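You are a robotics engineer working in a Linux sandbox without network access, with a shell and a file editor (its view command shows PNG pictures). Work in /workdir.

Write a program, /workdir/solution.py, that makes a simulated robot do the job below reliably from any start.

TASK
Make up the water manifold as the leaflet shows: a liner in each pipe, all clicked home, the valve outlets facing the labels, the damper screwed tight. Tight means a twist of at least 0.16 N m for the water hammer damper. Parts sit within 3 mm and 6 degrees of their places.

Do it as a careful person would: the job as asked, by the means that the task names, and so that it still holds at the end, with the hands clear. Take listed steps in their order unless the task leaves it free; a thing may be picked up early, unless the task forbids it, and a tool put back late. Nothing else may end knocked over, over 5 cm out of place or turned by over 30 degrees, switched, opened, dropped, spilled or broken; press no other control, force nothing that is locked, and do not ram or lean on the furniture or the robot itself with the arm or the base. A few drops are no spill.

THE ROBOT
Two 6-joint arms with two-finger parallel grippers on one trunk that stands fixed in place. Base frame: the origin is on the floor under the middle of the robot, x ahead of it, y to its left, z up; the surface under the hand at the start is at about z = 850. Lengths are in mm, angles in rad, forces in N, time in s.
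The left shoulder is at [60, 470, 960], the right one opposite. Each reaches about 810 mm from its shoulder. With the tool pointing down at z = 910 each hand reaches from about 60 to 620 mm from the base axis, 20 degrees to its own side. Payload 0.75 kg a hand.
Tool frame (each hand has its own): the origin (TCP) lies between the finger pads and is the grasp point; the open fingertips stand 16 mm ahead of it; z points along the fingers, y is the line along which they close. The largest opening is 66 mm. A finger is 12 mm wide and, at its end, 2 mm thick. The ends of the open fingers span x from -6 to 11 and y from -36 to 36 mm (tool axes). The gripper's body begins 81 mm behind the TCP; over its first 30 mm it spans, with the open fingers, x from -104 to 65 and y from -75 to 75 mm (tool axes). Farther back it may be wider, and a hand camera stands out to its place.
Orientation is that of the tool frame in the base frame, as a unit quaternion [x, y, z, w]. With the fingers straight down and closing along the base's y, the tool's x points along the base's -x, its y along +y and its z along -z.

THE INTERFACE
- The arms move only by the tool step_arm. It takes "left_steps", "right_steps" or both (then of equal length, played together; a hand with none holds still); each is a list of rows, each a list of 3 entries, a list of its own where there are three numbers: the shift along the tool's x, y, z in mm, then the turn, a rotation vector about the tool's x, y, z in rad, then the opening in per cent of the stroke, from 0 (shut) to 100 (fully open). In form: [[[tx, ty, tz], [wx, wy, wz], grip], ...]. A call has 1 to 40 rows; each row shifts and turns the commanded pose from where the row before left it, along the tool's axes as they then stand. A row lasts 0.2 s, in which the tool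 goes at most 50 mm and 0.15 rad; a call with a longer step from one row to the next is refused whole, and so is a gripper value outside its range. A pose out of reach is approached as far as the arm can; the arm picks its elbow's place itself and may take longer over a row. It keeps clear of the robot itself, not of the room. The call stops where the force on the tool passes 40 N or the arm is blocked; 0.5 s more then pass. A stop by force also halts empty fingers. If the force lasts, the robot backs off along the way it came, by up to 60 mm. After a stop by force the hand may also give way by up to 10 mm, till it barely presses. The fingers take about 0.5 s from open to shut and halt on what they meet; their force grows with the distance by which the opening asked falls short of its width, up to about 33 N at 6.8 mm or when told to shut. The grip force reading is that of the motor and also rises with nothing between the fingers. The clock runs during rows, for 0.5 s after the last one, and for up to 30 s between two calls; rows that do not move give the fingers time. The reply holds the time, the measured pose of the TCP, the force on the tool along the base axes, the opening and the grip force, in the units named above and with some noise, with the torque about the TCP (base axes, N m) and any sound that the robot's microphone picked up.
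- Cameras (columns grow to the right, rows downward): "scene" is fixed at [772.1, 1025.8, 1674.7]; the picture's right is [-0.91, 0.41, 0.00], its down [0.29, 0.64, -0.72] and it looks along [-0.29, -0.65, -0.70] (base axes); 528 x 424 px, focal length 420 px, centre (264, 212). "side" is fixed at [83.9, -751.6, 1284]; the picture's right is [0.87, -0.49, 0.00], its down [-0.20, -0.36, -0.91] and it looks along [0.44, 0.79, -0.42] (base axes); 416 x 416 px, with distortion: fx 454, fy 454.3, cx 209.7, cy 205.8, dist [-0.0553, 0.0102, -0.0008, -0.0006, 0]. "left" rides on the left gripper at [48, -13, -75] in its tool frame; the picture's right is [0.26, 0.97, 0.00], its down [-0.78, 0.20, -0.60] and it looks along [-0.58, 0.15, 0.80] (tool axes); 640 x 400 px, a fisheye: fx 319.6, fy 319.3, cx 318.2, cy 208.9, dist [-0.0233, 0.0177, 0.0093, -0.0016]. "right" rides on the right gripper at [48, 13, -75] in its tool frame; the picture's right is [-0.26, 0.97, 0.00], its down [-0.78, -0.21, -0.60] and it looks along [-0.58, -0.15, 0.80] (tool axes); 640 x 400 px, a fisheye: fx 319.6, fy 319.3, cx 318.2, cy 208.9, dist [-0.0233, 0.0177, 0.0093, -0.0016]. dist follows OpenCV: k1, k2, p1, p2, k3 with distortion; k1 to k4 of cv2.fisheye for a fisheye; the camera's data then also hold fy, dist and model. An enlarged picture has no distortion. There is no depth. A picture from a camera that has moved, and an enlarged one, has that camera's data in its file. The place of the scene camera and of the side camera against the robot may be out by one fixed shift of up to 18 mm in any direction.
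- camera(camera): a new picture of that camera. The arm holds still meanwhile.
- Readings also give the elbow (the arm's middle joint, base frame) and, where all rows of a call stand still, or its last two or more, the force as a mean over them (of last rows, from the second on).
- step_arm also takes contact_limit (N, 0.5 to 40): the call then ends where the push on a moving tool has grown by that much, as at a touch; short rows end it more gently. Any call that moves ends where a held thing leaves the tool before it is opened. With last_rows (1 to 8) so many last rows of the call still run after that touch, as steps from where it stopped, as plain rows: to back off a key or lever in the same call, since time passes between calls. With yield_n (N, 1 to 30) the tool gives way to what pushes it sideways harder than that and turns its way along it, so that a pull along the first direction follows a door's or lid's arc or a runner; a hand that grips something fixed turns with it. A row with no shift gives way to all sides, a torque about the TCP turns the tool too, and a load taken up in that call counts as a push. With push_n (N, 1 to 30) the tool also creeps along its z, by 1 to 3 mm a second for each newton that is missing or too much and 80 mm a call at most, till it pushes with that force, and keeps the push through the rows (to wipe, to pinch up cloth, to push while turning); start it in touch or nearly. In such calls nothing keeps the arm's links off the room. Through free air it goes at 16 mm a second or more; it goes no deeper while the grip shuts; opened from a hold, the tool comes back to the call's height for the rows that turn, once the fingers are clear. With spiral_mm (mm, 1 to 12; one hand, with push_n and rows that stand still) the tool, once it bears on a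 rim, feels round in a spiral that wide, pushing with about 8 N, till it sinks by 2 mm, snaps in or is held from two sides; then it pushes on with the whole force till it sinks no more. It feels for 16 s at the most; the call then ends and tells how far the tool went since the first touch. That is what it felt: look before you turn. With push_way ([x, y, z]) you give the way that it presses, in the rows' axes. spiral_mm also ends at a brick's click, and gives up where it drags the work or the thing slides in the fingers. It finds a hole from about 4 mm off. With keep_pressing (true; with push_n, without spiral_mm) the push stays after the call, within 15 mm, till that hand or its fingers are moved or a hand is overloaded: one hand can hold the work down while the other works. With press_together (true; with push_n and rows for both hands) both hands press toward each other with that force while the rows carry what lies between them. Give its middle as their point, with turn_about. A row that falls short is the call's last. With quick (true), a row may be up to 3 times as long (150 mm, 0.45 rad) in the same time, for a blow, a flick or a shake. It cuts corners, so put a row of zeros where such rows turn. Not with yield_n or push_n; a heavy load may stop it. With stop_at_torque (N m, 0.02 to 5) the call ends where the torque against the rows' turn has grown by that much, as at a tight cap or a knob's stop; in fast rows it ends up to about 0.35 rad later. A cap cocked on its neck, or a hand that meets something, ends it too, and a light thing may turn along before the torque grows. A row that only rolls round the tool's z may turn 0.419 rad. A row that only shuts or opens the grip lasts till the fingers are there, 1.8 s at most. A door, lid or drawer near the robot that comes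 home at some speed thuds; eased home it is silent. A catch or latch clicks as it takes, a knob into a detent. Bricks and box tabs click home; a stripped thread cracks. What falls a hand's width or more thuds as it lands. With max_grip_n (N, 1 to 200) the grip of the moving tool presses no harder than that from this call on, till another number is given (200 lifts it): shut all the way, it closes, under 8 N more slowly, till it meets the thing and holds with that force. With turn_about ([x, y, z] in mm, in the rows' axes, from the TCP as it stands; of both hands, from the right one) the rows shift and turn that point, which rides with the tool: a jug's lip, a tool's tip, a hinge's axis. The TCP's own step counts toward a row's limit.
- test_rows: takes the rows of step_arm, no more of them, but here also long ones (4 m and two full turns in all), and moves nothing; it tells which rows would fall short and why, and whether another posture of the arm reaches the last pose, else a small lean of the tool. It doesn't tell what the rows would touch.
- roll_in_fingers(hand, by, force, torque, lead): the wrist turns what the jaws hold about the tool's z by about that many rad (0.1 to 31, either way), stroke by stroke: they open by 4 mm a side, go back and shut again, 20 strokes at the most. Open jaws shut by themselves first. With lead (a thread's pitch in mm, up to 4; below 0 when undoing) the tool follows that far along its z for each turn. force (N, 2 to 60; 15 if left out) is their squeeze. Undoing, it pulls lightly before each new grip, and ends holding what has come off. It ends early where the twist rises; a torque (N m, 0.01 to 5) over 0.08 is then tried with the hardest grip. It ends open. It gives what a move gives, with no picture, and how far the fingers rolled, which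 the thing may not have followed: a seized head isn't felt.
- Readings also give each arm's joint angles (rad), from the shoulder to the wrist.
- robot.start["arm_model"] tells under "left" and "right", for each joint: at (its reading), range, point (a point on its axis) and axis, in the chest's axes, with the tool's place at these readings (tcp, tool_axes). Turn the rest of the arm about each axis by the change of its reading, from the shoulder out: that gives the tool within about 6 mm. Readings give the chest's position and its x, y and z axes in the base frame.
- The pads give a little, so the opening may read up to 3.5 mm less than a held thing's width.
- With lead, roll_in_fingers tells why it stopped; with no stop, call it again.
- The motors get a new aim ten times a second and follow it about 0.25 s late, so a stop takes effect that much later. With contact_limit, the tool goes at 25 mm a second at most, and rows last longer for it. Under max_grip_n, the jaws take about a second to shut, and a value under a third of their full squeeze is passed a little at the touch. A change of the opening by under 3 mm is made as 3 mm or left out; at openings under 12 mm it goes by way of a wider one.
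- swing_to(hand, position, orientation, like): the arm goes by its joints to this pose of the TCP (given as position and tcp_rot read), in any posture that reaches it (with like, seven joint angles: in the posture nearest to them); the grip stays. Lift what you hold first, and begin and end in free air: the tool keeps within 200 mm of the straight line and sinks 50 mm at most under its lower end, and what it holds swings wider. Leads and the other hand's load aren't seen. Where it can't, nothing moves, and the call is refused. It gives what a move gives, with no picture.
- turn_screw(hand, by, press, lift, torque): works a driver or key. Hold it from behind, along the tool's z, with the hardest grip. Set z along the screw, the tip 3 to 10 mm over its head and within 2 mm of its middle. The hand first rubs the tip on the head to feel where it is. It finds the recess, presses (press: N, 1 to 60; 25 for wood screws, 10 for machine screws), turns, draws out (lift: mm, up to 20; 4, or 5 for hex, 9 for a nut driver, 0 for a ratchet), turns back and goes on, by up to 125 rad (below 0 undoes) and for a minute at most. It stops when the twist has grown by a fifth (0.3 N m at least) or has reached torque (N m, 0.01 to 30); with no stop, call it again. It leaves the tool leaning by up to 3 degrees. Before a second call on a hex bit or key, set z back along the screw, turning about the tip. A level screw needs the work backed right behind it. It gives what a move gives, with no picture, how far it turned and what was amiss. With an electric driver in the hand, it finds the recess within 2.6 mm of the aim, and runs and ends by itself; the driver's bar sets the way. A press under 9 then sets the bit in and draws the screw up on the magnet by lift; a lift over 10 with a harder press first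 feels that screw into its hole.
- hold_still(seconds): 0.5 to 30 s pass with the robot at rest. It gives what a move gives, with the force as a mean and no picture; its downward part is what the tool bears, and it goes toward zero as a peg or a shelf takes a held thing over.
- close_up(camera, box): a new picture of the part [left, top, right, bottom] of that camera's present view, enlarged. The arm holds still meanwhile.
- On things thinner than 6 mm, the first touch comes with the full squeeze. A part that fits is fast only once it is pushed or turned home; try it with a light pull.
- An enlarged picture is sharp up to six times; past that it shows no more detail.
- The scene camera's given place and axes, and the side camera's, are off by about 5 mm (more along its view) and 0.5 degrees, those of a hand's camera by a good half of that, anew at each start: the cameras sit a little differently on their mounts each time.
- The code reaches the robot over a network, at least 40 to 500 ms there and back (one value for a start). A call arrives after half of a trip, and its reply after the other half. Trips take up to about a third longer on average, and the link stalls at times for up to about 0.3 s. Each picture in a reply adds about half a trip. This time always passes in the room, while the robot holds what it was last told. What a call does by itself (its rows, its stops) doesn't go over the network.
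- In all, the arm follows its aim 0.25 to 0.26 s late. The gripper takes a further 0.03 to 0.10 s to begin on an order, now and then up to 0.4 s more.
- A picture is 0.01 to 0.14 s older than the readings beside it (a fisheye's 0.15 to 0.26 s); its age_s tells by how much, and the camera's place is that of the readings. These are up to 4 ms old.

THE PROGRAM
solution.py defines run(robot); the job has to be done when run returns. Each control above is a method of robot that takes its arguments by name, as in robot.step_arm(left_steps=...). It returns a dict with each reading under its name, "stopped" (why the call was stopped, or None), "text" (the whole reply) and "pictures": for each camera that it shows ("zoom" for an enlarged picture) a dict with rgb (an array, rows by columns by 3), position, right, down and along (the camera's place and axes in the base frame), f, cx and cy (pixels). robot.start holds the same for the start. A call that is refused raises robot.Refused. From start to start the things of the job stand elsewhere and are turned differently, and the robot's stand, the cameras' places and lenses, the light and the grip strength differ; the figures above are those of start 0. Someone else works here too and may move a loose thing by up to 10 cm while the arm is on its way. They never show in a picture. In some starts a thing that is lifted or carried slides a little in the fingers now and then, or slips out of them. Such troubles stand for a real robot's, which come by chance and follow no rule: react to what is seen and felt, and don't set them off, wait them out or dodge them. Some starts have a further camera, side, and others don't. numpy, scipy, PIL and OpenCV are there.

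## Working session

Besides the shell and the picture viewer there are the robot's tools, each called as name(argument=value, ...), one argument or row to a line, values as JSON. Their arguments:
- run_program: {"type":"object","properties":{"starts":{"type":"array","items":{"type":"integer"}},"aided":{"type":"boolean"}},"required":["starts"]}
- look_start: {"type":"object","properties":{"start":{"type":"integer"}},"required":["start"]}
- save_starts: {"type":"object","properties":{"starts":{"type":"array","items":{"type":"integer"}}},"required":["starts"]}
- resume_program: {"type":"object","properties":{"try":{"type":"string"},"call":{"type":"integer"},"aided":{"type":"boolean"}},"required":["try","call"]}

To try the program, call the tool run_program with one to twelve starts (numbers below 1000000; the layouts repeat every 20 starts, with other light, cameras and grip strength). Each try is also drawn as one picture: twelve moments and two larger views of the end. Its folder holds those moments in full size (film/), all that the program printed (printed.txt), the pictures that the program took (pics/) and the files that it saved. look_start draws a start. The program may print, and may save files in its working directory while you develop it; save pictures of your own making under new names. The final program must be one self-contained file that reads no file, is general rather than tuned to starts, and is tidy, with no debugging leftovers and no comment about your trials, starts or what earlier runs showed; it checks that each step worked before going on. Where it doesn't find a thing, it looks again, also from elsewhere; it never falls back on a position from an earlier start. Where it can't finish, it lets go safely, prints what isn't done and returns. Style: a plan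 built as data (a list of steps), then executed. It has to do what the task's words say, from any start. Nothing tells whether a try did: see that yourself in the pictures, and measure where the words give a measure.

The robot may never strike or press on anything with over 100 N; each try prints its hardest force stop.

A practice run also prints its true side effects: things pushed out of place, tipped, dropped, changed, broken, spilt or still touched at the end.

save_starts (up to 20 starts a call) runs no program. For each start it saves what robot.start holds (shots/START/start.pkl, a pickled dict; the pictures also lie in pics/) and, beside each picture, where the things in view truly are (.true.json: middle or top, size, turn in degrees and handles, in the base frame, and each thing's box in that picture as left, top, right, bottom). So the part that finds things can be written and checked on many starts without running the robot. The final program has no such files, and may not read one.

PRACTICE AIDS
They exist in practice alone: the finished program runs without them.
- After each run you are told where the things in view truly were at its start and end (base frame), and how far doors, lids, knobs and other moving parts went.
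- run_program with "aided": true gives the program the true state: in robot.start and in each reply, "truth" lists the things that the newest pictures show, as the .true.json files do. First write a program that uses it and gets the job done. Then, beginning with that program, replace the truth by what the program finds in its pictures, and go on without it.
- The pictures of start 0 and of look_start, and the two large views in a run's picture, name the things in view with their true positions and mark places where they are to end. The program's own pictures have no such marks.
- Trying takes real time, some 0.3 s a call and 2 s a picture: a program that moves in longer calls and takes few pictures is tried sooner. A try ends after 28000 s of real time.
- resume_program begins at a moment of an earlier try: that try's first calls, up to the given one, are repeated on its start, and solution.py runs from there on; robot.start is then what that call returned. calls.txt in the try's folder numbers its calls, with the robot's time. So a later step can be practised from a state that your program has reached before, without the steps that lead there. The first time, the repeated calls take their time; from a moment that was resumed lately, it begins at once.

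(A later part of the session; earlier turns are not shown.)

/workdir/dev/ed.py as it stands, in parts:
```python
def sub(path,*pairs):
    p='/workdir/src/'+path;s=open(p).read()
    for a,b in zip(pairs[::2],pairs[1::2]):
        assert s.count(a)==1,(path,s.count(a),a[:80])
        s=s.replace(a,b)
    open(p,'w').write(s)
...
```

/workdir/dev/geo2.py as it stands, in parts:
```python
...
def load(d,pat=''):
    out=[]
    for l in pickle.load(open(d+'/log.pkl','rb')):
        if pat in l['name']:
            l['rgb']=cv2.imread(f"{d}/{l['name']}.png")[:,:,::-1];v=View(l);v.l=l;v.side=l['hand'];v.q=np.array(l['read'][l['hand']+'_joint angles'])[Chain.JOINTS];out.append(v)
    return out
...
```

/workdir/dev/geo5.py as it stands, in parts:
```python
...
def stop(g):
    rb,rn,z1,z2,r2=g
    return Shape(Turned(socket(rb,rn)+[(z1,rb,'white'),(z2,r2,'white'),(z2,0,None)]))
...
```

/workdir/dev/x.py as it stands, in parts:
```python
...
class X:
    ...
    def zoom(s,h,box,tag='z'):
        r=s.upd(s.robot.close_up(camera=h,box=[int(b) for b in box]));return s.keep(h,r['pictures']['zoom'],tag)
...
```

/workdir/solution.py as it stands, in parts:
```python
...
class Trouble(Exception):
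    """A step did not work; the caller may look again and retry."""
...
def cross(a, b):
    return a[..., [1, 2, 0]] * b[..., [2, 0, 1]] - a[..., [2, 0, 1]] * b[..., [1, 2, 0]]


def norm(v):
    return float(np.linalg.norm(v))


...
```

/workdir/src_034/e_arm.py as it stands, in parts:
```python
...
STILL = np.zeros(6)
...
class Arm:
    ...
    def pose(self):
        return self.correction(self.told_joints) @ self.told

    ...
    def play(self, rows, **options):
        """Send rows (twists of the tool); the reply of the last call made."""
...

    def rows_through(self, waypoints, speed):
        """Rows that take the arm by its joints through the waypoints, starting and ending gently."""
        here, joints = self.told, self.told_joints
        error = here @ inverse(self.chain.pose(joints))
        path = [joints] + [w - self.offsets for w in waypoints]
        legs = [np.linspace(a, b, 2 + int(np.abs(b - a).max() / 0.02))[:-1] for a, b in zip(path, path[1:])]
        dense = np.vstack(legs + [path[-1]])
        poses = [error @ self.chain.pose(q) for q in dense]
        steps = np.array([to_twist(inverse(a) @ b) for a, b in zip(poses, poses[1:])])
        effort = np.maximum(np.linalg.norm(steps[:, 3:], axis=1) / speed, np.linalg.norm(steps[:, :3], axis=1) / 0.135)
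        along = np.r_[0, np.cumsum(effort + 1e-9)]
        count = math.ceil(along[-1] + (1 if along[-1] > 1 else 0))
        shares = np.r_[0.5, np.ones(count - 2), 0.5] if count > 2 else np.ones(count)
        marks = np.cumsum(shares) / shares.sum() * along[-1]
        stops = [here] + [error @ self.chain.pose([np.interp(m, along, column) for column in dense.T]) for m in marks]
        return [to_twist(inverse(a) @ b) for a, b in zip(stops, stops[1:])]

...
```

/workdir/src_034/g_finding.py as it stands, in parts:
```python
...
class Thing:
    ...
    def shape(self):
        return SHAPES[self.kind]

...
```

```bash
cd /workdir; cat dev/lastpics.py; python3 dev/lastpics.py 040 9; ls runs/040_start65 runs/040_start65/pics | head -20; head -c 1500 runs/040_start65/calls.txt; grep -n -i "stop\|left the\|thud\|heard" runs/040_start65/calls.txt | grep -v stop_at_torque | head
```

```text
"""lastpics.py PREFIX k: the k-th last enlarged picture of each run"""
import sys,glob,cv2,numpy as np
ims=[]
for d in sorted(glob.glob('runs/'+sys.argv[1]+'*')):
    p=sorted(glob.glob(d+'/pics/*zoom*.png'),key=lambda s:int(s.split('/')[-1].split('_')[0]))[-int(sys.argv[2])]
    im=cv2.imread(p);s=300/max(im.shape[:2]);im=cv2.resize(im,None,fx=s,fy=s,interpolation=cv2.INTER_AREA)
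    im=np.pad(im,((0,300-im.shape[0]),(0,300-im.shape[1]),(0,0)));cv2.putText(im,d.split('_')[-1],(3,16),0,0.6,(0,255,255),2);ims.append(im)
ims+=[ims[0]*0]*(-len(ims)%5)
cv2.imwrite('v/m.png',np.vstack([np.hstack(ims[i:i+5]) for i in range(0,len(ims),5)]))
runs/040_start65:
calls.txt
film
film.png
pics
printed.txt
solution.py

runs/040_start65/pics:
000_left.json
000_left.png
000_right.json
000_right.png
000_scene.json
000_scene.png
000_side.json
000_side.png
003_zoom.json
003_zoom.png
007_zoom.json
1 2.4 s step_arm
2 4.6 s step_arm
3 4.7 s close_up
4 7.3 s step_arm
5 10.7 s step_arm
6 10.9 s close_up
7 15.6 s step_arm
8 15.8 s close_up
9 19.6 s step_arm
10 19.8 s close_up
11 23.8 s step_arm
12 23.9 s close_up
13 29.6 s step_arm
14 29.8 s close_up
15 33.5 s step_arm
16 33.7 s close_up
17 36.5 s step_arm
18 36.7 s close_up
19 42.9 s step_arm
20 44.9 s step_arm
21 45.0 s close_up
22 49.2 s step_arm
23 49.4 s close_up
24 54.8 s step_arm
25 56.3 s step_arm
26 56.5 s close_up
27 60.4 s step_arm
28 60.6 s close_up
29 63.4 s step_arm
30 63.6 s close_up
31 66.6 s step_arm
32 66.8 s close_up
33 70.3 s step_arm
34 70.5 s close_up
35 78.0 s step_arm
36 78.2 s close_up
37 81.1 s step_arm
38 81.2 s close_up
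39 86.8 s step_arm
40 88.3 s step_arm
41 88.5 s close_up
42 88.8 s camera
43 92.8 s step_arm
44 93.9 s step_arm
45 94.1 s close_up
46 94.4 s camera
47 96.5 s step_arm
48 96.7 s close_up
49 98.9 s step_arm
50 99.2 s close_up
51 101.2 s step_arm
52 101.4 s close_up
53 103.5 s step_arm
54 103.7 s close_up
55 105.6 s step_arm
56 105.8 s close_up
57 108.0 s step_arm
58 108.2 s close_up
59 110.3 s step_arm
60 110.5 s close_up
61 110.8 s camera
62 113.2 s step_arm
63 113.5 s close_up
64 113.8 s camera
65 115.7 s step_arm
66 115.9 s close_up
67 118.0 s step_arm
68 119.1 s step_arm
69 119.3 s close_up
70 121.4 s step_arm
71 121.6 s close_up
72 124.2 s step_arm
73 124.4 s close_up
74 126.7 s step_arm
75 126.9 s close_up
76 129.7 s step_arm
77 132.8 s step_arm
78 133.0 s close_up
79 135.1 s 
```

View /workdir/v/m.png

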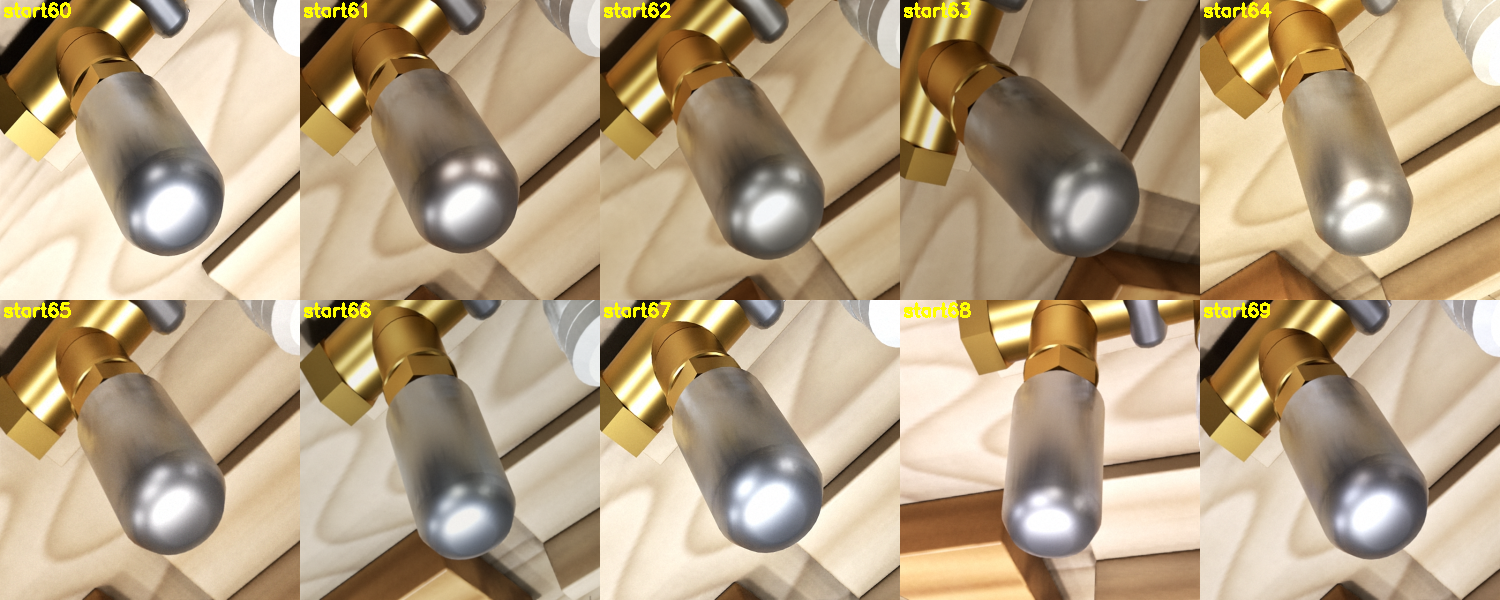

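```bash
cd /workdir && grep -h "STOP" runs/038_start44/moves.txt | grep -v contact_limit | grep -v stop_at_torque | cut -c1-330 | head -3; cat runs/040_start68/printed.txt; ls runs/040_start68/pics | grep png | awk -F_ '$1>60 && $1<260' | tr '\n' ' '; cat dev/pics.py
```

```text
115 left step_arm {} 1 t 200.3 [435.33 155.12 918.15] F [-4.9, 4.5, -2.7] op 0.0 24.9 STOP stopped in row 1 (left hand): the held thing left the tool; the commanded pose is now the measured one stopped in row 1 (left hand): the held thing left the tool; the commanded pose is now the measured one
161 right step_arm {} 5 t 257.2 [ 406.68 -361.35  908.74] F [0.6, 0.0, 0.1] op 0.0 24.2 STOP stopped in row 5 (right hand): the held thing left the tool; the commanded pose is now the measured one stopped in row 5 (right hand): the held thing left the tool; the commanded pose is now the measured one
damper on the damper port: the right hand was stopped on its way
valve on the sink port: the valve is not where it was seen
all steps are done
061_left.png 063_zoom.png 066_zoom.png 068_zoom.png 071_zoom.png 073_zoom.png 074_left.png 077_zoom.png 078_left.png 080_zoom.png 084_zoom.png 086_zoom.png 089_zoom.png 092_zoom.png 095_zoom.png 097_zoom.png 099_zoom.png 102_zoom.png 104_zoom.png 106_zoom.png 109_zoom.png 111_zoom.png 113_zoom.png 115_zoom.png 118_zoom.png 121_zoom.png 124_zoom.png 127_zoom.png 131_zoom.png 138_zoom.png 140_zoom.png 143_zoom.png 146_zoom.png 157_zoom.png 162_zoom.png 176_zoom.png 180_zoom.png 193_zoom.png 195_zoom.png 198_zoom.png 204_zoom.png 215_zoom.png 218_zoom.png 219_zoom.png 241_zoom.png 257_zoom.png """pics.py RUN from to [size]: the program's pictures between two calls"""
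import sys,glob,cv2,numpy as np
d='runs/'+sys.argv[1];a,b=int(sys.argv[2]),int(sys.argv[3]);S=int(sys.argv[4]) if len(sys.argv)>4 else 250;ims=[]
num=lambda s:int(s.split('/')[-1].split('_')[0])
for p in sorted(glob.glob(d+'/pics/*.png'),key=num):
    if a<=num(p)<=b:
        im=cv2.imread(p);s=S/max(im.shape[:2]);im=cv2.resize(im,None,fx=s,fy=s,interpolation=cv2.INTER_AREA)
        im=np.pad(im,((0,S-im.shape[0]),(0,S-im.shape[1]),(0,0)));cv2.putText(im,str(num(p)),(3,16),0,0.6,(0,255,255),2);ims.append(im)
C=1500//S;ims+=[ims[0]*0]*(-len(ims)%C)
cv2.imwrite('v/m.png',np.vstack([np.hstack(ims[i:i+C]) for i in range(0,len(ims),C)]));print(len(ims))
```

```bash
cd /workdir && python3 dev/pics.py 040_start68 121 219 250; grep -n "stopped" src/*.py | cut -c1-170
```

```text
24
src/e_arm.py:160:            if reply["stopped"]:
src/e_arm.py:183:        if waypoints and self.play(self.rows_through(waypoints, speed) + [STILL])["stopped"]:
src/e_arm.py:184:            raise Trouble(f"the {self.side} hand was stopped on its way")
src/e_arm.py:218:            if self.play([row / max(1, norm(row[3:]) / 10)])["stopped"]:
src/e_arm.py:219:                raise Trouble(f"the {self.side} hand was stopped")
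src/e_arm.py:226:            if not self.play(self.rows_through(self.line_to(goal), 8) + [STILL], contact_limit=limit)["stopped"]:
src/j_handling.py:422:        if arm.play([np.r_[slant, shift @ arm.pose[:3, :3] - cross(slant, tip)]])["stopped"]:
src/j_handling.py:423:            raise Trouble(f"the {arm.side} hand was stopped")
src/k_fitting.py:58:            if norm(row[3:]) < 2.5 or arm.play([row])["stopped"]:
src/k_fitting.py:195:        if reply["stopped"]:
src/k_fitting.py:297:        stopped = roll(arm, axis, 0.9, stop_at_torque=0.15)["stopped"]
src/k_fitting.py:298:        note("roll", arm.joints[5], arm.pose[:3, 3], arm.read("contact_force"), arm.read("torque"), bool(stopped))
src/k_fitting.py:299:        if not stopped:
src/z_plan.py:104:        print(f"stopped: {trouble}")
```

View /workdir/v/m.png

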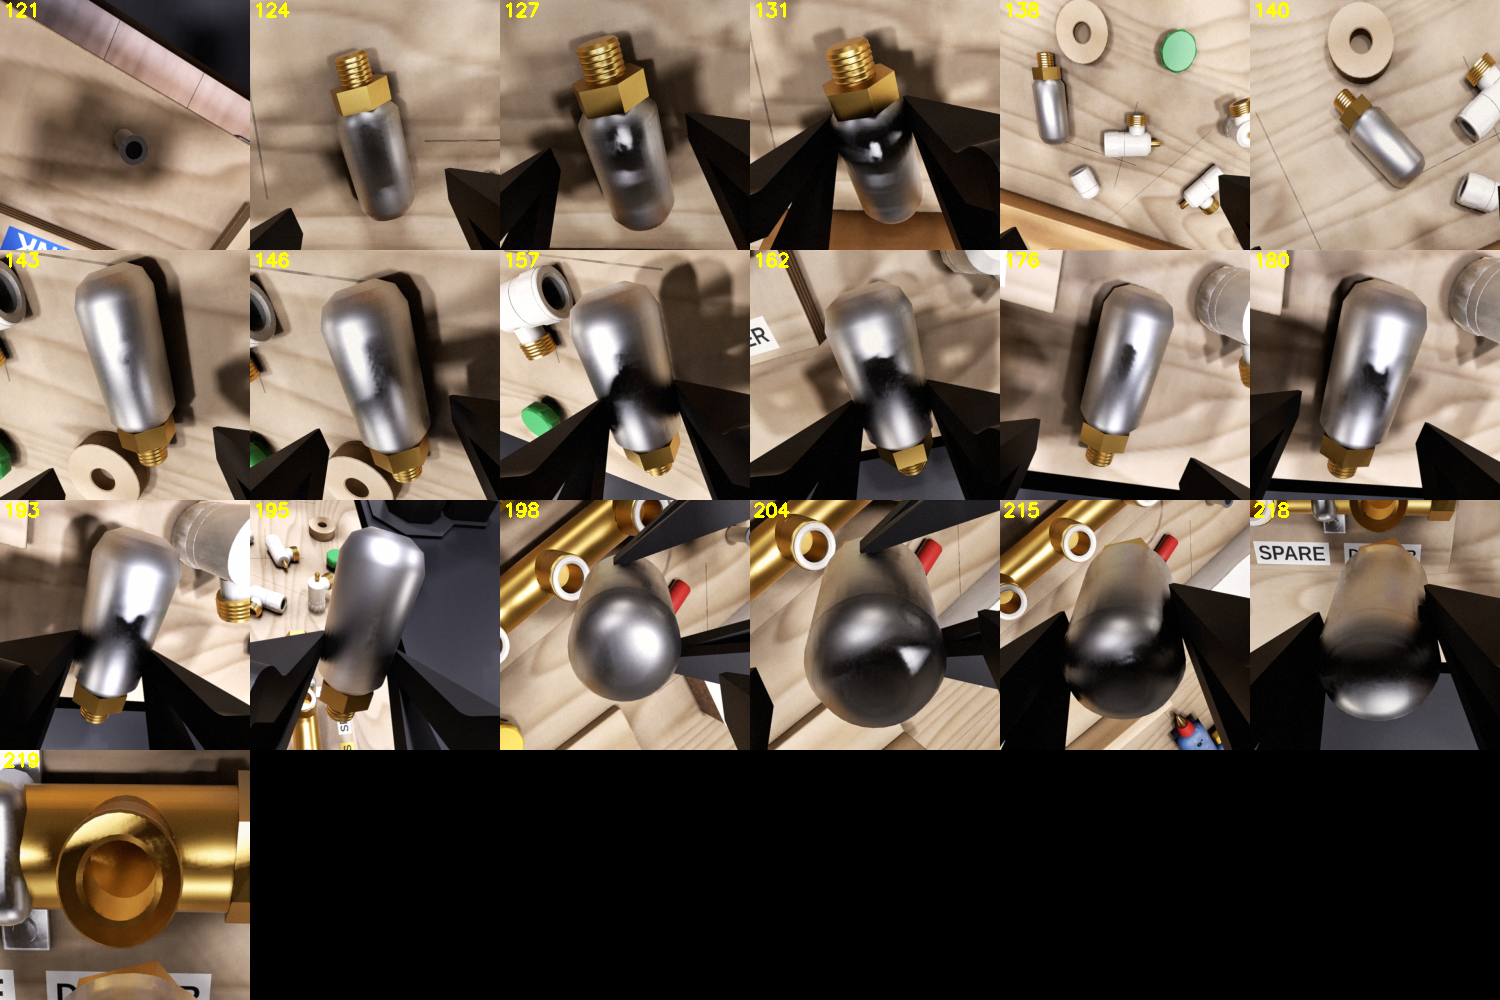

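```bash
cd /workdir && python3 - <<'E'
import sys; sys.path.insert(0,'dev')
from ed import *
sub('e_arm.py',
'''    def rows_through(self, waypoints, speed):
''','''    def drive(self, rows):
        """Send rows that nothing should stop."""
        stopped = self.play(rows)["stopped"]
        if stopped:
            raise Trouble(stopped)

    def rows_through(self, waypoints, speed):
''',
'''        if waypoints and self.play(self.rows_through(waypoints, speed) + [STILL])["stopped"]:
            raise Trouble(f"the {self.side} hand was stopped on its way")
''','''        if waypoints:
            self.drive(self.rows_through(waypoints, speed) + [STILL])
''',
'''            if self.play([row / max(1, norm(row[3:]) / 10)])["stopped"]:
                raise Trouble(f"the {self.side} hand was stopped")
''','''            self.drive([row / max(1, norm(row[3:]) / 10)])
''')
sub('j_handling.py',
'''        if arm.play([np.r_[slant, shift @ arm.pose[:3, :3] - cross(slant, tip)]])["stopped"]:
            raise Trouble(f"the {arm.side} hand was stopped")
''','''        arm.drive([np.r_[slant, shift @ arm.pose[:3, :3] - cross(slant, tip)]])
''')
E
python3 dev/build.py && python3 dev/unused.py solution.py; diff built_040.py solution.py; cp solution.py built_041.py; sed -n 1,45p solution.py; grep -n -i -E "open\(|pickle|\.json|truth|start ?[0-9]|trial|debug|TODO" solution.py
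```

```text
2811 lines
unused def run
unused arg edges eye
unused arg edges eye
long lines 0 130
1046a1047,1052
>     def drive(self, rows):
>         """Send rows that nothing should stop."""
>         stopped = self.play(rows)["stopped"]
>         if stopped:
>             raise Trouble(stopped)
> 
1066,1067c1072,1073
<         if waypoints and self.play(self.rows_through(waypoints, speed) + [STILL])["stopped"]:
<             raise Trouble(f"the {self.side} hand was stopped on its way")
---
>         if waypoints:
>             self.drive(self.rows_through(waypoints, speed) + [STILL])
1101,1102c1107
<             if self.play([row / max(1, norm(row[3:]) / 10)])["stopped"]:
<                 raise Trouble(f"the {self.side} hand was stopped")
---
>             self.drive([row / max(1, norm(row[3:]) / 10)])
2268,2269c2273
<         if arm.play([np.r_[slant, shift @ arm.pose[:3, :3] - cross(slant, tip)]])["stopped"]:
<             raise Trouble(f"the {arm.side} hand was stopped")
---
>         arm.drive([np.r_[slant, shift @ arm.pose[:3, :3] - cross(slant, tip)]])
"""Make up the water manifold: damper, pipes, liners, stop end, valves and handwheels.

The hand cameras find each thing by fitting a model of it to the edges in their pictures. Views of the manifold
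first calibrate both arms, a survey then finds the loose parts, and PLAN is carried out step by step: a part is
picked up, brought into the fitting hand by its top, measured in the fingers, fitted, and checked by sound or
twist and by a picture. Lengths are in mm, angles in rad, forces in N; a pose is a 4 x 4 matrix in the base frame.
"""

import copy
import functools
import itertools
import math
from collections import Counter
from dataclasses import dataclass, field, replace

import cv2
import numpy as np
from scipy.optimize import least_squares
from scipy.spatial import cKDTree
from scipy.spatial.transform import Rotation

# ---------------------------------------------------------------- geometry

X, Y, Z = np.eye(3)
DEG = math.pi / 180
DOWN = np.diag([-1.0, 1.0, -1.0])       # tool axes with the fingers straight down


class Trouble(Exception):
    """A step did not work; the caller may look again and retry."""


class Lost(Exception):
    """Trying again would not help."""


# A computation that fails on an odd picture counts as a trouble, too.
TROUBLES = (Trouble, ArithmeticError, LookupError, ValueError, cv2.error)


def vec(*values):
    return np.array(values, float)


def unit(v):
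2788:def report(shop, todo):
2791:    if todo:
2792:        print("not done: " + "; ".join(map(str, todo[:-len(LAST_CHECK)] or todo[:1])))
2795:    if not todo and not unsure:
2800:    shop, todo = Workshop(robot), PLAN + LAST_CHECK
2804:        while todo:
2805:            attempt(todo[0], lambda: carry_out(shop, todo[0]), 12)
2806:            todo.pop(0)
2810:    report(shop, todo)
```

run_program(
  starts=[70,71,72,73,74,75,76,77,78,79],
)

```text
start 70: the program ran to its end; ended at 1640 s after 1152 calls; force stops 0; side effects: none; picture: runs/041_start70/film.png
truly, at the start (base frame, mm): brass manifold middle [335.0, 130.0, 887.0], turned -90.0 degrees; pipe liner middle [226.0, 397.0, 863.0], turned 10.0 degrees; pipe liner middle [427.0, 245.0, 863.0], turned 26.0 degrees; pipe liner middle [435.0, 33.0, 863.0], turned -63.0 degrees; pipe liner middle [231.0, 300.0, 863.0], turned -156.0 degrees; short pipe middle [344.0, 406.0, 898.0], turned -90.0 degrees; appliance valve middle [418.0, -345.0, 862.0], turned -67.0 degrees; blue handwheel middle [372.0, -91.0, 861.0], turned 1.0 degrees; long pipe middle [388.0, 407.0, 920.0], turned -90.0 degrees; appliance valve middle [346.0, -216.0, 862.0], turned 93.0 degrees; green handwheel middle [339.0, -356.0, 861.0], turned 93.0 degrees; short pipe middle [300.0, 406.0, 898.0], turned -90.0 degrees; appliance valve middle [258.0, -86.0, 862.0], turned 74.0 degrees; yellow handwheel middle [419.0, -35.0, 861.0], turned -173.0 degrees; pipe stub middle [249.0, 247.0, 857.0], turned 176.0 degrees; stop end middle [386.0, -151.0, 862.0], turned 141.0 degrees
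truly, at the end (base frame, mm): brass manifold middle [333.0, 131.0, 887.0], turned -91.0 degrees; pipe liner middle [339.0, 71.0, 949.0], turned 36.0 degrees; pipe liner middle [343.0, 250.0, 975.0], turned 75.0 degrees; pipe liner middle [341.0, 131.0, 975.0], turned -19.0 degrees; pipe liner middle [342.0, 191.0, 1019.0], turned -98.0 degrees; short pipe middle [341.0, 131.0, 945.0], turned -175.0 degrees; appliance valve middle [334.0, 191.0, 1041.0], turned -92.0 degrees; blue handwheel middle [343.0, 251.0, 1030.0], turned -150.0 degrees; long pipe middle [342.0, 191.0, 967.0], turned -22.0 degrees; appliance valve middle [332.0, 131.0, 997.0], turned -92.0 degrees; green handwheel middle [342.0, 191.0, 1074.0], turned 78.0 degrees; short pipe middle [344.0, 251.0, 945.0], turned 157.0 degrees; appliance valve middle [335.0, 251.0, 997.0], turned -92.0 degrees; yellow handwheel middle [341.0, 130.0, 1030.0], turned 46.0 degrees; pipe stub middle [339.0, 71.0, 932.0], turned -1.0 degrees; stop end middle [339.0, 71.0, 957.0], turned -151.0 degrees
long pipe on the washer port: the long pipe met the rim
all steps are done

start 71: the program ran to its end; ended at 2103 s after 1411 calls; force stops 0; side effects: none; picture: runs/041_start71/film.png
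truly, at the start (base frame, mm): brass manifold middle [335.0, 80.0, 887.0], turned -90.0 degrees; pipe liner middle [348.0, 265.0, 856.0], turned 0.0 degrees; pipe liner middle [451.0, 210.0, 863.0], turned -12.0 degrees; pipe liner middle [253.0, 149.0, 863.0], turned -174.0 degrees; pipe liner middle [421.0, 91.0, 863.0], turned 19.0 degrees; short pipe middle [344.0, 358.0, 898.0], turned -86.0 degrees; appliance valve middle [420.0, 154.0, 862.0], turned -106.0 degrees; blue handwheel middle [283.0, -184.0, 861.0], turned -92.0 degrees; long pipe middle [387.0, 362.0, 920.0], turned -86.0 degrees; appliance valve middle [419.0, 23.0, 862.0], turned 5.0 degrees; green handwheel middle [240.0, -241.0, 861.0], turned -106.0 degrees; short pipe middle [300.0, 355.0, 898.0], turned -86.0 degrees; appliance valve middle [355.0, -258.0, 862.0], turned -128.0 degrees; yellow handwheel middle [411.0, -362.0, 861.0], turned -6.0 degrees; pipe stub middle [410.0, 229.0, 857.0], turned 81.0 degrees; stop end middle [361.0, -145.0, 862.0], turned 173.0 degrees
truly, at the end (base frame, mm): brass manifold middle [335.0, 80.0, 887.0], turned -90.0 degrees; pipe liner middle [343.0, 20.0, 949.0], turned 178.0 degrees; pipe liner middle [343.0, 200.0, 975.0], turned -72.0 degrees; pipe liner middle [343.0, 139.0, 1019.0], turned -28.0 degrees; pipe liner middle [343.0, 80.0, 975.0], turned -13.0 degrees; short pipe middle [343.0, 80.0, 945.0], turned -94.0 degrees; appliance valve middle [335.0, 80.0, 997.0], turned -91.0 degrees; blue handwheel middle [343.0, 200.0, 1030.0], turned -108.0 degrees; long pipe middle [343.0, 140.0, 967.0], turned -84.0 degrees; appliance valve middle [334.0, 140.0, 1041.0], turned -91.0 degrees; green handwheel middle [342.0, 139.0, 1074.0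], turned -151.0 degrees; short pipe middle [343.0, 200.0, 945.0], turned 51.0 degrees; appliance valve middle [334.0, 200.0, 997.0], turned -90.0 degrees; yellow handwheel middle [343.0, 79.0, 1030.0], turned -82.0 degrees; pipe stub middle [343.0, 20.0, 932.0], turned -120.0 degrees; stop end middle [343.0, 20.0, 957.0], turned 17.0 degrees
all steps are done

start 72: the program ran to its end; ended at 1486 s after 1140 calls; force stops 0; side effects: none; picture: runs/041_start72/film.png
truly, at the start (base frame, mm): brass manifold middle [385.0, 130.0, 887.0], turned -90.0 degrees; pipe liner middle [285.0, 407.0, 863.0], turned 172.0 degrees; pipe liner middle [376.0, 350.0, 869.0], turned -91.0 degrees; pipe liner middle [294.0, 17.0, 863.0], turned 147.0 degrees; pipe liner middle [312.0, 215.0, 863.0], turned 108.0 degrees; short pipe middle [421.0, 406.0, 898.0], turned -91.0 degrees; appliance valve middle [472.0, -17.0, 862.0], turned 2.0 degrees; blue handwheel middle [477.0, 125.0, 861.0], turned 170.0 degrees; long pipe middle [465.0, 405.0, 920.0], turned -91.0 degrees; appliance valve middle [469.0, 55.0, 862.0], turned -126.0 degrees; green handwheel middle [307.0, -73.0, 861.0], turned -16.0 degrees; short pipe middle [377.0, 406.0, 898.0], turned -91.0 degrees; appliance valve middle [403.0, -382.0, 862.0], turned -171.0 degrees; yellow handwheel middle [483.0, 223.0, 861.0], turned 121.0 degrees; pipe stub middle [308.0, 295.0, 857.0], turned 15.0 degrees; stop end middle [468.0, -142.0, 862.0], turned -107.0 degrees
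truly, at the end (base frame, mm): brass manifold middle [371.0, 147.0, 887.0], turned -92.0 degrees; pipe liner middle [383.0, 267.0, 975.0], turned 173.0 degrees; pipe liner middle [379.0, 147.0, 975.0], turned -28.0 degrees; pipe liner middle [381.0, 206.0, 1019.0], turned 176.0 degrees; pipe liner middle [377.0, 87.0, 949.0], turned 4.0 degrees; short pipe middle [379.0, 147.0, 945.0], turned -50.0 degrees; appliance valve middle [370.0, 147.0, 997.0], turned -92.0 degrees; blue handwheel middle [383.0, 267.0, 1030.0], turned 80.0 degrees; long pipe middle [381.0, 207.0, 967.0], turned -70.0 degrees; appliance valve middle [373.0, 207.0, 1041.0], turned -92.0 degrees; green handwheel middle [382.0, 207.0, 1074.0], turned 88.0 degrees; short pipe middle [383.0, 267.0, 945.0], turned 51.0 degrees; appliance valve middle [374.0, 267.0, 997.0], turned -92.0 degrees; yellow handwheel middle [378.0, 147.0, 1030.0], turned 91.0 degrees; pipe stub middle [376.0, 87.0, 932.0], turned 24.0 degrees; stop end middle [376.0, 87.0, 957.0], turned 26.0 degrees
stop end on the spare port: the stop end is not where it was seen
all steps are done

start 73: the program ran to its end; ended at 1915 s after 1388 calls; force stops 0; side effects: none; picture: runs/041_start73/film.png
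truly, at the start (base frame, mm): brass manifold middle [335.0, 80.0, 887.0], turned -90.0 degrees; pipe liner middle [415.0, 212.0, 863.0], turned 121.0 degrees; pipe liner middle [421.0, 178.0, 863.0], turned 94.0 degrees; pipe liner middle [437.0, 145.0, 863.0], turned 87.0 degrees; pipe liner middle [255.0, -1.0, 863.0], turned 106.0 degrees; short pipe middle [333.0, 353.0, 898.0], turned -86.0 degrees; appliance valve middle [250.0, 75.0, 862.0], turned 97.0 degrees; blue handwheel middle [363.0, -214.0, 861.0], turned 1.0 degrees; long pipe middle [377.0, 356.0, 920.0], turned -86.0 degrees; appliance valve middle [258.0, -471.0, 862.0], turned -158.0 degrees; green handwheel middle [353.0, -161.0, 861.0], turned -7.0 degrees; short pipe middle [289.0, 350.0, 898.0], turned -86.0 degrees; appliance valve middle [272.0, -200.0, 862.0], turned -104.0 degrees; yellow handwheel middle [415.0, -143.0, 861.0], turned -39.0 degrees; pipe stub middle [249.0, 195.0, 857.0], turned -30.0 degrees; stop end middle [354.0, -284.0, 862.0], turned -85.0 degrees
truly, at the end (base frame, mm): brass manifold middle [340.0, 80.0, 887.0], turned -92.0 degrees; pipe liner middle [346.0, 20.0, 949.0], turned -131.0 degrees; pipe liner middle [352.0, 200.0, 975.0], turned 46.0 degrees; pipe liner middle [350.0, 140.0, 1019.0], turned -104.0 degrees; short pipe middle [348.0, 80.0, 945.0], turned -173.0 degrees; appliance valve middle [339.0, 80.0, 997.0], turned -92.0 degrees; blue handwheel middle [351.0, 200.0, 1030.0], turned -149.0 degrees; long pipe middle [350.0, 140.0, 967.0], turned 143.0 degrees; appliance valve middle [341.0, 140.0, 1041.0], turned -92.0 degrees; green handwheel middle [349.0, 140.0, 1074.0], turned 127.0 degrees; short pipe middle [351.0, 200.0, 945.0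], turned 129.0 degrees; appliance valve middle [343.0, 200.0, 997.0], turned -92.0 degrees; yellow handwheel middle [348.0, 80.0, 1030.0], turned 155.0 degrees; pipe stub middle [346.0, 20.0, 932.0], turned -120.0 degrees; stop end middle [346.0, 20.0, 957.0], turned -31.0 degrees; water hammer damper middle [344.0, -40.0, 955.0], turned -52.0 degrees
all steps are done

start 74: the program ran to its end; ended at 1915 s after 1264 calls; force stops 0; side effects: none; picture: runs/041_start74/film.png
truly, at the start (base frame, mm): brass manifold middle [378.0, 182.0, 887.0], turned -88.0 degrees; pipe liner middle [287.0, 227.0, 863.0], turned -118.0 degrees; pipe liner middle [446.0, 384.0, 863.0], turned -5.0 degrees; pipe liner middle [450.0, 415.0, 863.0], turned 86.0 degrees; pipe liner middle [393.0, 399.0, 869.0], turned -89.0 degrees; short pipe middle [347.0, 454.0, 898.0], turned -89.0 degrees; appliance valve middle [278.0, 111.0, 862.0], turned 91.0 degrees; blue handwheel middle [342.0, -175.0, 861.0], turned 89.0 degrees; long pipe middle [391.0, 455.0, 920.0], turned -89.0 degrees; appliance valve middle [365.0, -43.0, 862.0], turned 82.0 degrees; green handwheel middle [274.0, -326.0, 861.0], turned -98.0 degrees; short pipe middle [303.0, 453.0, 898.0], turned -89.0 degrees; appliance valve middle [423.0, -142.0, 862.0], turned 1.0 degrees; yellow handwheel middle [363.0, -306.0, 861.0], turned -13.0 degrees; pipe stub middle [259.0, 452.0, 885.0], turned -89.0 degrees; stop end middle [249.0, -130.0, 862.0], turned 51.0 degrees
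truly, at the end (base frame, mm): brass manifold middle [377.0, 185.0, 887.0], turned -91.0 degrees; pipe liner middle [387.0, 305.0, 975.0], turned -48.0 degrees; pipe liner middle [383.0, 125.0, 949.0], turned 164.0 degrees; pipe liner middle [386.0, 246.0, 1019.0], turned -123.0 degrees; pipe liner middle [385.0, 185.0, 975.0], turned -89.0 degrees; short pipe middle [385.0, 185.0, 945.0], turned -172.0 degrees; appliance valve middle [378.0, 306.0, 997.0], turned -91.0 degrees; blue handwheel middle [387.0, 305.0, 1030.0], turned 89.0 degrees; long pipe middle [386.0, 245.0, 967.0], turned 114.0 degrees; appliance valve middle [376.0, 186.0, 997.0], turned -91.0 degrees; green handwheel middle [385.0, 245.0, 1074.0], turned -8.0 degrees; short pipe middle [387.0, 305.0, 945.0], turned 122.0 degrees; appliance valve middle [377.0, 246.0, 1041.0], turned -91.0 degrees; yellow handwheel middle [385.0, 185.0, 1030.0], turned 17.0 degrees; pipe stub middle [384.0, 125.0, 932.0], turned -70.0 degrees; stop end middle [384.0, 125.0, 957.0], turned 30.0 degrees
liner on the washer port: the liner is not where it was seen
all steps are done

start 75: the program ran to its end; ended at 1778 s after 1208 calls; force stops 0; side effects: none; picture: runs/041_start75/film.png
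truly, at the start (base frame, mm): brass manifold middle [335.0, 280.0, 887.0], turned -90.0 degrees; pipe liner middle [235.0, 395.0, 863.0], turned 151.0 degrees; pipe liner middle [234.0, 443.0, 863.0], turned 43.0 degrees; pipe liner middle [427.0, 321.0, 863.0], turned 107.0 degrees; pipe liner middle [499.0, 305.0, 863.0], turned 1.0 degrees; short pipe middle [348.0, 561.0, 898.0], turned -90.0 degrees; appliance valve middle [257.0, -19.0, 862.0], turned 162.0 degrees; blue handwheel middle [244.0, 195.0, 861.0], turned 90.0 degrees; long pipe middle [392.0, 561.0, 920.0], turned -90.0 degrees; appliance valve middle [244.0, 74.0, 862.0], turned -173.0 degrees; green handwheel middle [421.0, 193.0, 861.0], turned 180.0 degrees; short pipe middle [304.0, 561.0, 898.0], turned -90.0 degrees; appliance valve middle [344.0, 44.0, 862.0], turned -167.0 degrees; yellow handwheel middle [361.0, -168.0, 861.0], turned 158.0 degrees; pipe stub middle [431.0, 403.0, 857.0], turned 107.0 degrees; stop end middle [325.0, -82.0, 862.0], turned 143.0 degrees
truly, at the end (base frame, mm): brass manifold middle [334.0, 281.0, 887.0], turned -90.0 degrees; pipe liner middle [342.0, 281.0, 975.0], turned 50.0 degrees; pipe liner middle [341.0, 221.0, 949.0], turned 43.0 degrees; pipe liner middle [342.0, 341.0, 1019.0], turned 124.0 degrees; pipe liner middle [343.0, 401.0, 975.0], turned 5.0 degrees; short pipe middle [343.0, 401.0, 945.0], turned 111.0 degrees; appliance valve middle [333.0, 281.0, 997.0], turned -91.0 degrees; blue handwheel middle [342.0, 401.0, 1030.0], turned -45.0 degrees; long pipe middle [342.0, 341.0, 967.0], turned 113.0 degrees; appliance valve middle [334.0, 401.0, 997.0], turned -91.0 degrees; green handwheel middle [342.0, 341.0, 1074.0], turned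 150.0 degrees; short pipe middle [342.0, 281.0, 945.0], turned 106.0 degrees; appliance valve middle [334.0, 341.0, 1041.0], turned -90.0 degrees; yellow handwheel middle [342.0, 281.0, 1030.0], turned 174.0 degrees; pipe stub middle [341.0, 221.0, 932.0], turned 14.0 degrees; stop end middle [341.0, 221.0, 957.0], turned -150.0 degrees
liner on the dishes port: the liner is not where it was seen
all steps are done

start 76: the program ran to its end; ended at 1782 s after 1206 calls; force stops 0; side effects: none; picture: runs/041_start76/film.png
truly, at the start (base frame, mm): brass manifold middle [385.0, 230.0, 887.0], turned -90.0 degrees; pipe liner middle [304.0, 309.0, 863.0], turned 8.0 degrees; pipe liner middle [541.0, 267.0, 863.0], turned -3.0 degrees; pipe liner middle [500.0, 407.0, 863.0], turned -36.0 degrees; pipe liner middle [466.0, 303.0, 863.0], turned 104.0 degrees; short pipe middle [402.0, 503.0, 898.0], turned -90.0 degrees; appliance valve middle [366.0, 13.0, 862.0], turned -161.0 degrees; blue handwheel middle [335.0, -80.0, 861.0], turned 86.0 degrees; long pipe middle [446.0, 503.0, 920.0], turned -90.0 degrees; appliance valve middle [456.0, 5.0, 862.0], turned 147.0 degrees; green handwheel middle [449.0, -315.0, 861.0], turned 154.0 degrees; short pipe middle [358.0, 503.0, 898.0], turned -90.0 degrees; appliance valve middle [427.0, -205.0, 862.0], turned 35.0 degrees; yellow handwheel middle [341.0, -275.0, 861.0], turned 170.0 degrees; pipe stub middle [314.0, 503.0, 885.0], turned -90.0 degrees; stop end middle [293.0, 52.0, 862.0], turned -73.0 degrees
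truly, at the end (base frame, mm): brass manifold middle [384.0, 230.0, 887.0], turned -90.0 degrees; pipe liner middle [392.0, 290.0, 1019.0], turned 159.0 degrees; pipe liner middle [392.0, 170.0, 949.0], turned -62.0 degrees; pipe liner middle [393.0, 350.0, 975.0], turned -76.0 degrees; pipe liner middle [392.0, 230.0, 975.0], turned 73.0 degrees; short pipe middle [392.0, 230.0, 945.0], turned -96.0 degrees; appliance valve middle [384.0, 230.0, 997.0], turned -91.0 degrees; blue handwheel middle [393.0, 349.0, 1030.0], turned 70.0 degrees; long pipe middle [392.0, 290.0, 967.0], turned -90.0 degrees; appliance valve middle [384.0, 290.0, 1041.0], turned -90.0 degrees; green handwheel middle [391.0, 290.0, 1074.0], turned -71.0 degrees; short pipe middle [393.0, 350.0, 945.0], turned 114.0 degrees; appliance valve middle [384.0, 350.0, 997.0], turned -91.0 degrees; yellow handwheel middle [392.0, 230.0, 1030.0], turned -131.0 degrees; pipe stub middle [392.0, 170.0, 932.0], turned 91.0 degrees; stop end middle [392.0, 170.0, 957.0], turned -151.0 degrees
all steps are done

start 77: the program ran to its end; ended at 2025 s after 1249 calls; force stops 0; side effects: none; picture: runs/041_start77/film.png
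truly, at the start (base frame, mm): brass manifold middle [385.0, 130.0, 887.0], turned -90.0 degrees; pipe liner middle [280.0, 339.0, 863.0], turned -80.0 degrees; pipe liner middle [625.0, 321.0, 863.0], turned -59.0 degrees; pipe liner middle [501.0, 170.0, 863.0], turned 40.0 degrees; pipe liner middle [470.0, 212.0, 863.0], turned -80.0 degrees; short pipe middle [419.0, 391.0, 898.0], turned -91.0 degrees; appliance valve middle [300.0, 193.0, 862.0], turned 83.0 degrees; blue handwheel middle [335.0, -425.0, 861.0], turned -165.0 degrees; long pipe middle [463.0, 390.0, 920.0], turned -91.0 degrees; appliance valve middle [442.0, -180.0, 862.0], turned 113.0 degrees; green handwheel middle [334.0, -219.0, 861.0], turned -96.0 degrees; short pipe middle [375.0, 392.0, 898.0], turned -91.0 degrees; appliance valve middle [333.0, -144.0, 862.0], turned 4.0 degrees; yellow handwheel middle [418.0, -105.0, 861.0], turned -110.0 degrees; pipe stub middle [485.0, 76.0, 857.0], turned 98.0 degrees; stop end middle [396.0, -263.0, 862.0], turned -102.0 degrees
truly, at the end (base frame, mm): brass manifold middle [362.0, 146.0, 887.0], turned -96.0 degrees; pipe liner middle [370.0, 145.0, 975.0], turned -139.0 degrees; pipe liner middle [363.0, 86.0, 949.0], turned -136.0 degrees; pipe liner middle [376.0, 205.0, 1019.0], turned 75.0 degrees; pipe liner middle [382.0, 265.0, 975.0], turned -10.0 degrees; short pipe middle [383.0, 265.0, 945.0], turned -17.0 degrees; appliance valve middle [368.0, 206.0, 1041.0], turned -96.0 degrees; blue handwheel middle [383.0, 265.0, 1030.0], turned -167.0 degrees; long pipe middle [376.0, 205.0, 967.0], turned -71.0 degrees; appliance valve middle [361.0, 146.0, 997.0], turned -96.0 degrees; green handwheel middle [376.0, 205.0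, 1074.0], turned -35.0 degrees; short pipe middle [369.0, 145.0, 945.0], turned -173.0 degrees; appliance valve middle [374.0, 266.0, 997.0], turned -98.0 degrees; yellow handwheel middle [369.0, 146.0, 1030.0], turned -124.0 degrees; pipe stub middle [363.0, 86.0, 932.0], turned -89.0 degrees; stop end middle [363.0, 86.0, 957.0], turned -166.0 degrees
blue wheel on the sink port: the blue wheel is not where it was seen
all steps are done

start 78: the program ran to its end; ended at 1583 s after 1232 calls; force stops 0; side effects: none; picture: runs/041_start78/film.png
truly, at the start (base frame, mm): brass manifold middle [335.0, 80.0, 887.0], turned -90.0 degrees; pipe liner middle [441.0, 282.0, 863.0], turned -148.0 degrees; pipe liner middle [444.0, 322.0, 863.0], turned 136.0 degrees; pipe liner middle [436.0, 127.0, 863.0], turned -82.0 degrees; short pipe middle [340.0, 343.0, 898.0], turned -93.0 degrees; appliance valve middle [400.0, -129.0, 862.0], turned -79.0 degrees; blue handwheel middle [421.0, 19.0, 861.0], turned -166.0 degrees; long pipe middle [384.0, 341.0, 920.0], turned -93.0 degrees; appliance valve middle [254.0, -238.0, 862.0], turned 25.0 degrees; green handwheel middle [303.0, -461.0, 861.0], turned 59.0 degrees; short pipe middle [296.0, 345.0, 898.0], turned -93.0 degrees; appliance valve middle [301.0, -148.0, 862.0], turned -129.0 degrees; yellow handwheel middle [354.0, -256.0, 861.0], turned 157.0 degrees; pipe stub middle [249.0, 233.0, 857.0], turned -18.0 degrees; stop end middle [430.0, -273.0, 862.0], turned 84.0 degrees; water hammer damper middle [388.0, -441.0, 866.0], turned 71.0 degrees
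truly, at the end (base frame, mm): brass manifold middle [334.0, 79.0, 887.0], turned -91.0 degrees; pipe liner middle [342.0, 138.0, 1019.0], turned -65.0 degrees; pipe liner middle [341.0, 19.0, 949.0], turned 177.0 degrees; pipe liner middle [342.0, 79.0, 975.0], turned 95.0 degrees; pipe liner middle [343.0, 199.0, 975.0], turned -96.0 degrees; short pipe middle [342.0, 79.0, 945.0], turned 15.0 degrees; appliance valve middle [333.0, 139.0, 1041.0], turned -91.0 degrees; blue handwheel middle [343.0, 199.0, 1030.0], turned -166.0 degrees; long pipe middle [342.0, 139.0, 967.0], turned -3.0 degrees; appliance valve middle [333.0, 79.0, 997.0], turned -91.0 degrees; green handwheel middle [341.0, 139.0, 1074.0], turned 58.0 degrees; short pipe middle [343.0, 199.0, 945.0], turned -7.0 degrees; appliance valve middle [335.0, 199.0, 997.0], turned -90.0 degrees; yellow handwheel middle [341.0, 79.0, 1030.0], turned 111.0 degrees; pipe stub middle [341.0, 19.0, 932.0], turned 180.0 degrees; stop end middle [341.0, 19.0, 957.0], turned 27.0 degrees
liner on the spare port: the liner met the rim
liner on the spare port: the liner met the rim
liner on the spare port: the liner met the rim
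all steps are done

start 79: the program ran to its end; ended at 1566 s after 1103 calls; force stops 0; side effects: none; picture: runs/041_start79/film.png
truly, at the start (base frame, mm): brass manifold middle [385.0, 180.0, 887.0], turned -90.0 degrees; pipe liner middle [312.0, 107.0, 863.0], turned 82.0 degrees; pipe liner middle [482.0, 280.0, 863.0], turned 125.0 degrees; pipe liner middle [384.0, 396.0, 869.0], turned -95.0 degrees; pipe liner middle [480.0, 72.0, 863.0], turned -153.0 degrees; short pipe middle [389.0, 451.0, 898.0], turned -95.0 degrees; appliance valve middle [406.0, -42.0, 862.0], turned -102.0 degrees; blue handwheel middle [305.0, -61.0, 861.0], turned -123.0 degrees; long pipe middle [432.0, 448.0, 920.0], turned -95.0 degrees; appliance valve middle [465.0, 228.0, 862.0], turned 89.0 degrees; green handwheel middle [477.0, 23.0, 861.0], turned 5.0 degrees; short pipe middle [345.0, 455.0, 898.0], turned -95.0 degrees; appliance valve middle [452.0, -51.0, 862.0], turned 115.0 degrees; yellow handwheel middle [321.0, -132.0, 861.0], turned 44.0 degrees; pipe stub middle [297.0, 265.0, 857.0], turned 173.0 degrees; stop end middle [410.0, -139.0, 862.0], turned 10.0 degrees
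truly, at the end (base frame, mm): brass manifold middle [386.0, 181.0, 887.0], turned -91.0 degrees; pipe liner middle [395.0, 240.0, 1019.0], turned -113.0 degrees; pipe liner middle [396.0, 300.0, 975.0], turned 25.0 degrees; pipe liner middle [394.0, 180.0, 975.0], turned -112.0 degrees; pipe liner middle [393.0, 121.0, 949.0], turned -94.0 degrees; short pipe middle [394.0, 181.0, 945.0], turned -173.0 degrees; appliance valve middle [388.0, 301.0, 997.0], turned -92.0 degrees; blue handwheel middle [397.0, 301.0, 1030.0], turned -121.0 degrees; long pipe middle [395.0, 241.0, 967.0], turned 123.0 degrees; appliance valve middle [386.0, 241.0, 1041.0], turned -92.0 degrees; green handwheel middle [394.0, 240.0, 1074.0], turned 65.0 degrees; short pipe middle [397.0, 301.0, 945.0], turned 36.0 degrees; appliance valve middle [385.0, 180.0, 997.0], turned -92.0 degrees; yellow handwheel middle [393.0, 180.0, 1030.0], turned 133.0 degrees; pipe stub middle [393.0, 121.0, 932.0], turned 2.0 degrees; stop end middle [393.0, 121.0, 957.0], turned 14.0 degrees
all steps are done
```

```bash
cd /workdir && python3 dev/lastpics.py 041 9 && cp v/m.png v/dampers.png && python3 - <<'E'
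import glob,json,numpy as np,cv2
d='runs/041_start73';num=lambda s:int(s.split('/')[-1].split('_')[0])
P=np.array([348.,80,987])
hits=[]
for p in sorted(glob.glob(d+'/pics/*zoom.json'),key=num):
    c=json.load(open(p));c=c.get('camera',c) if isinstance(c.get('camera'),dict) else c
    v=P-np.array(c['position']);z=v@np.array(c['along'])
    im=cv2.imread(p[:-4]+'png');h,w=im.shape[:2]
    u=c['cx']+c['f']*(v@np.array(c['right']))/z;t=c['cy']+c['f']*(v@np.array(c['down']))/z
    if z>0 and z<330 and 0<u<w and 0<t<h and num(p)>450: hits.append(num(p))
print(hits)
ims=[]
for n in hits[:24]:
    im=cv2.imread(glob.glob(f'{d}/pics/{n:03d}_zoom.png')[0]);s=250/max(im.shape[:2]);im=cv2.resize(im,None,fx=s,fy=s,interpolation=cv2.INTER_AREA)
    im=np.pad(im,((0,250-im.shape[0]),(0,250-im.shape[1]),(0,0)));cv2.putText(im,str(n),(3,16),0,0.6,(0,255,255),2);ims.append(im)
ims+=[ims[0]*0]*(-len(ims)%6)
cv2.imwrite('v/m.png',np.vstack([np.hstack(ims[i:i+6]) for i in range(0,len(ims),6)]))
E
```

```text
[454, 521, 560, 561, 588, 594, 605, 653, 769, 770, 786, 787, 828, 903, 968, 995, 1017, 1018, 1045, 1046, 1048, 1050, 1054, 1058, 1185, 1325, 1349, 1350, 1435, 1438, 1441, 1447, 1448, 1450]
```

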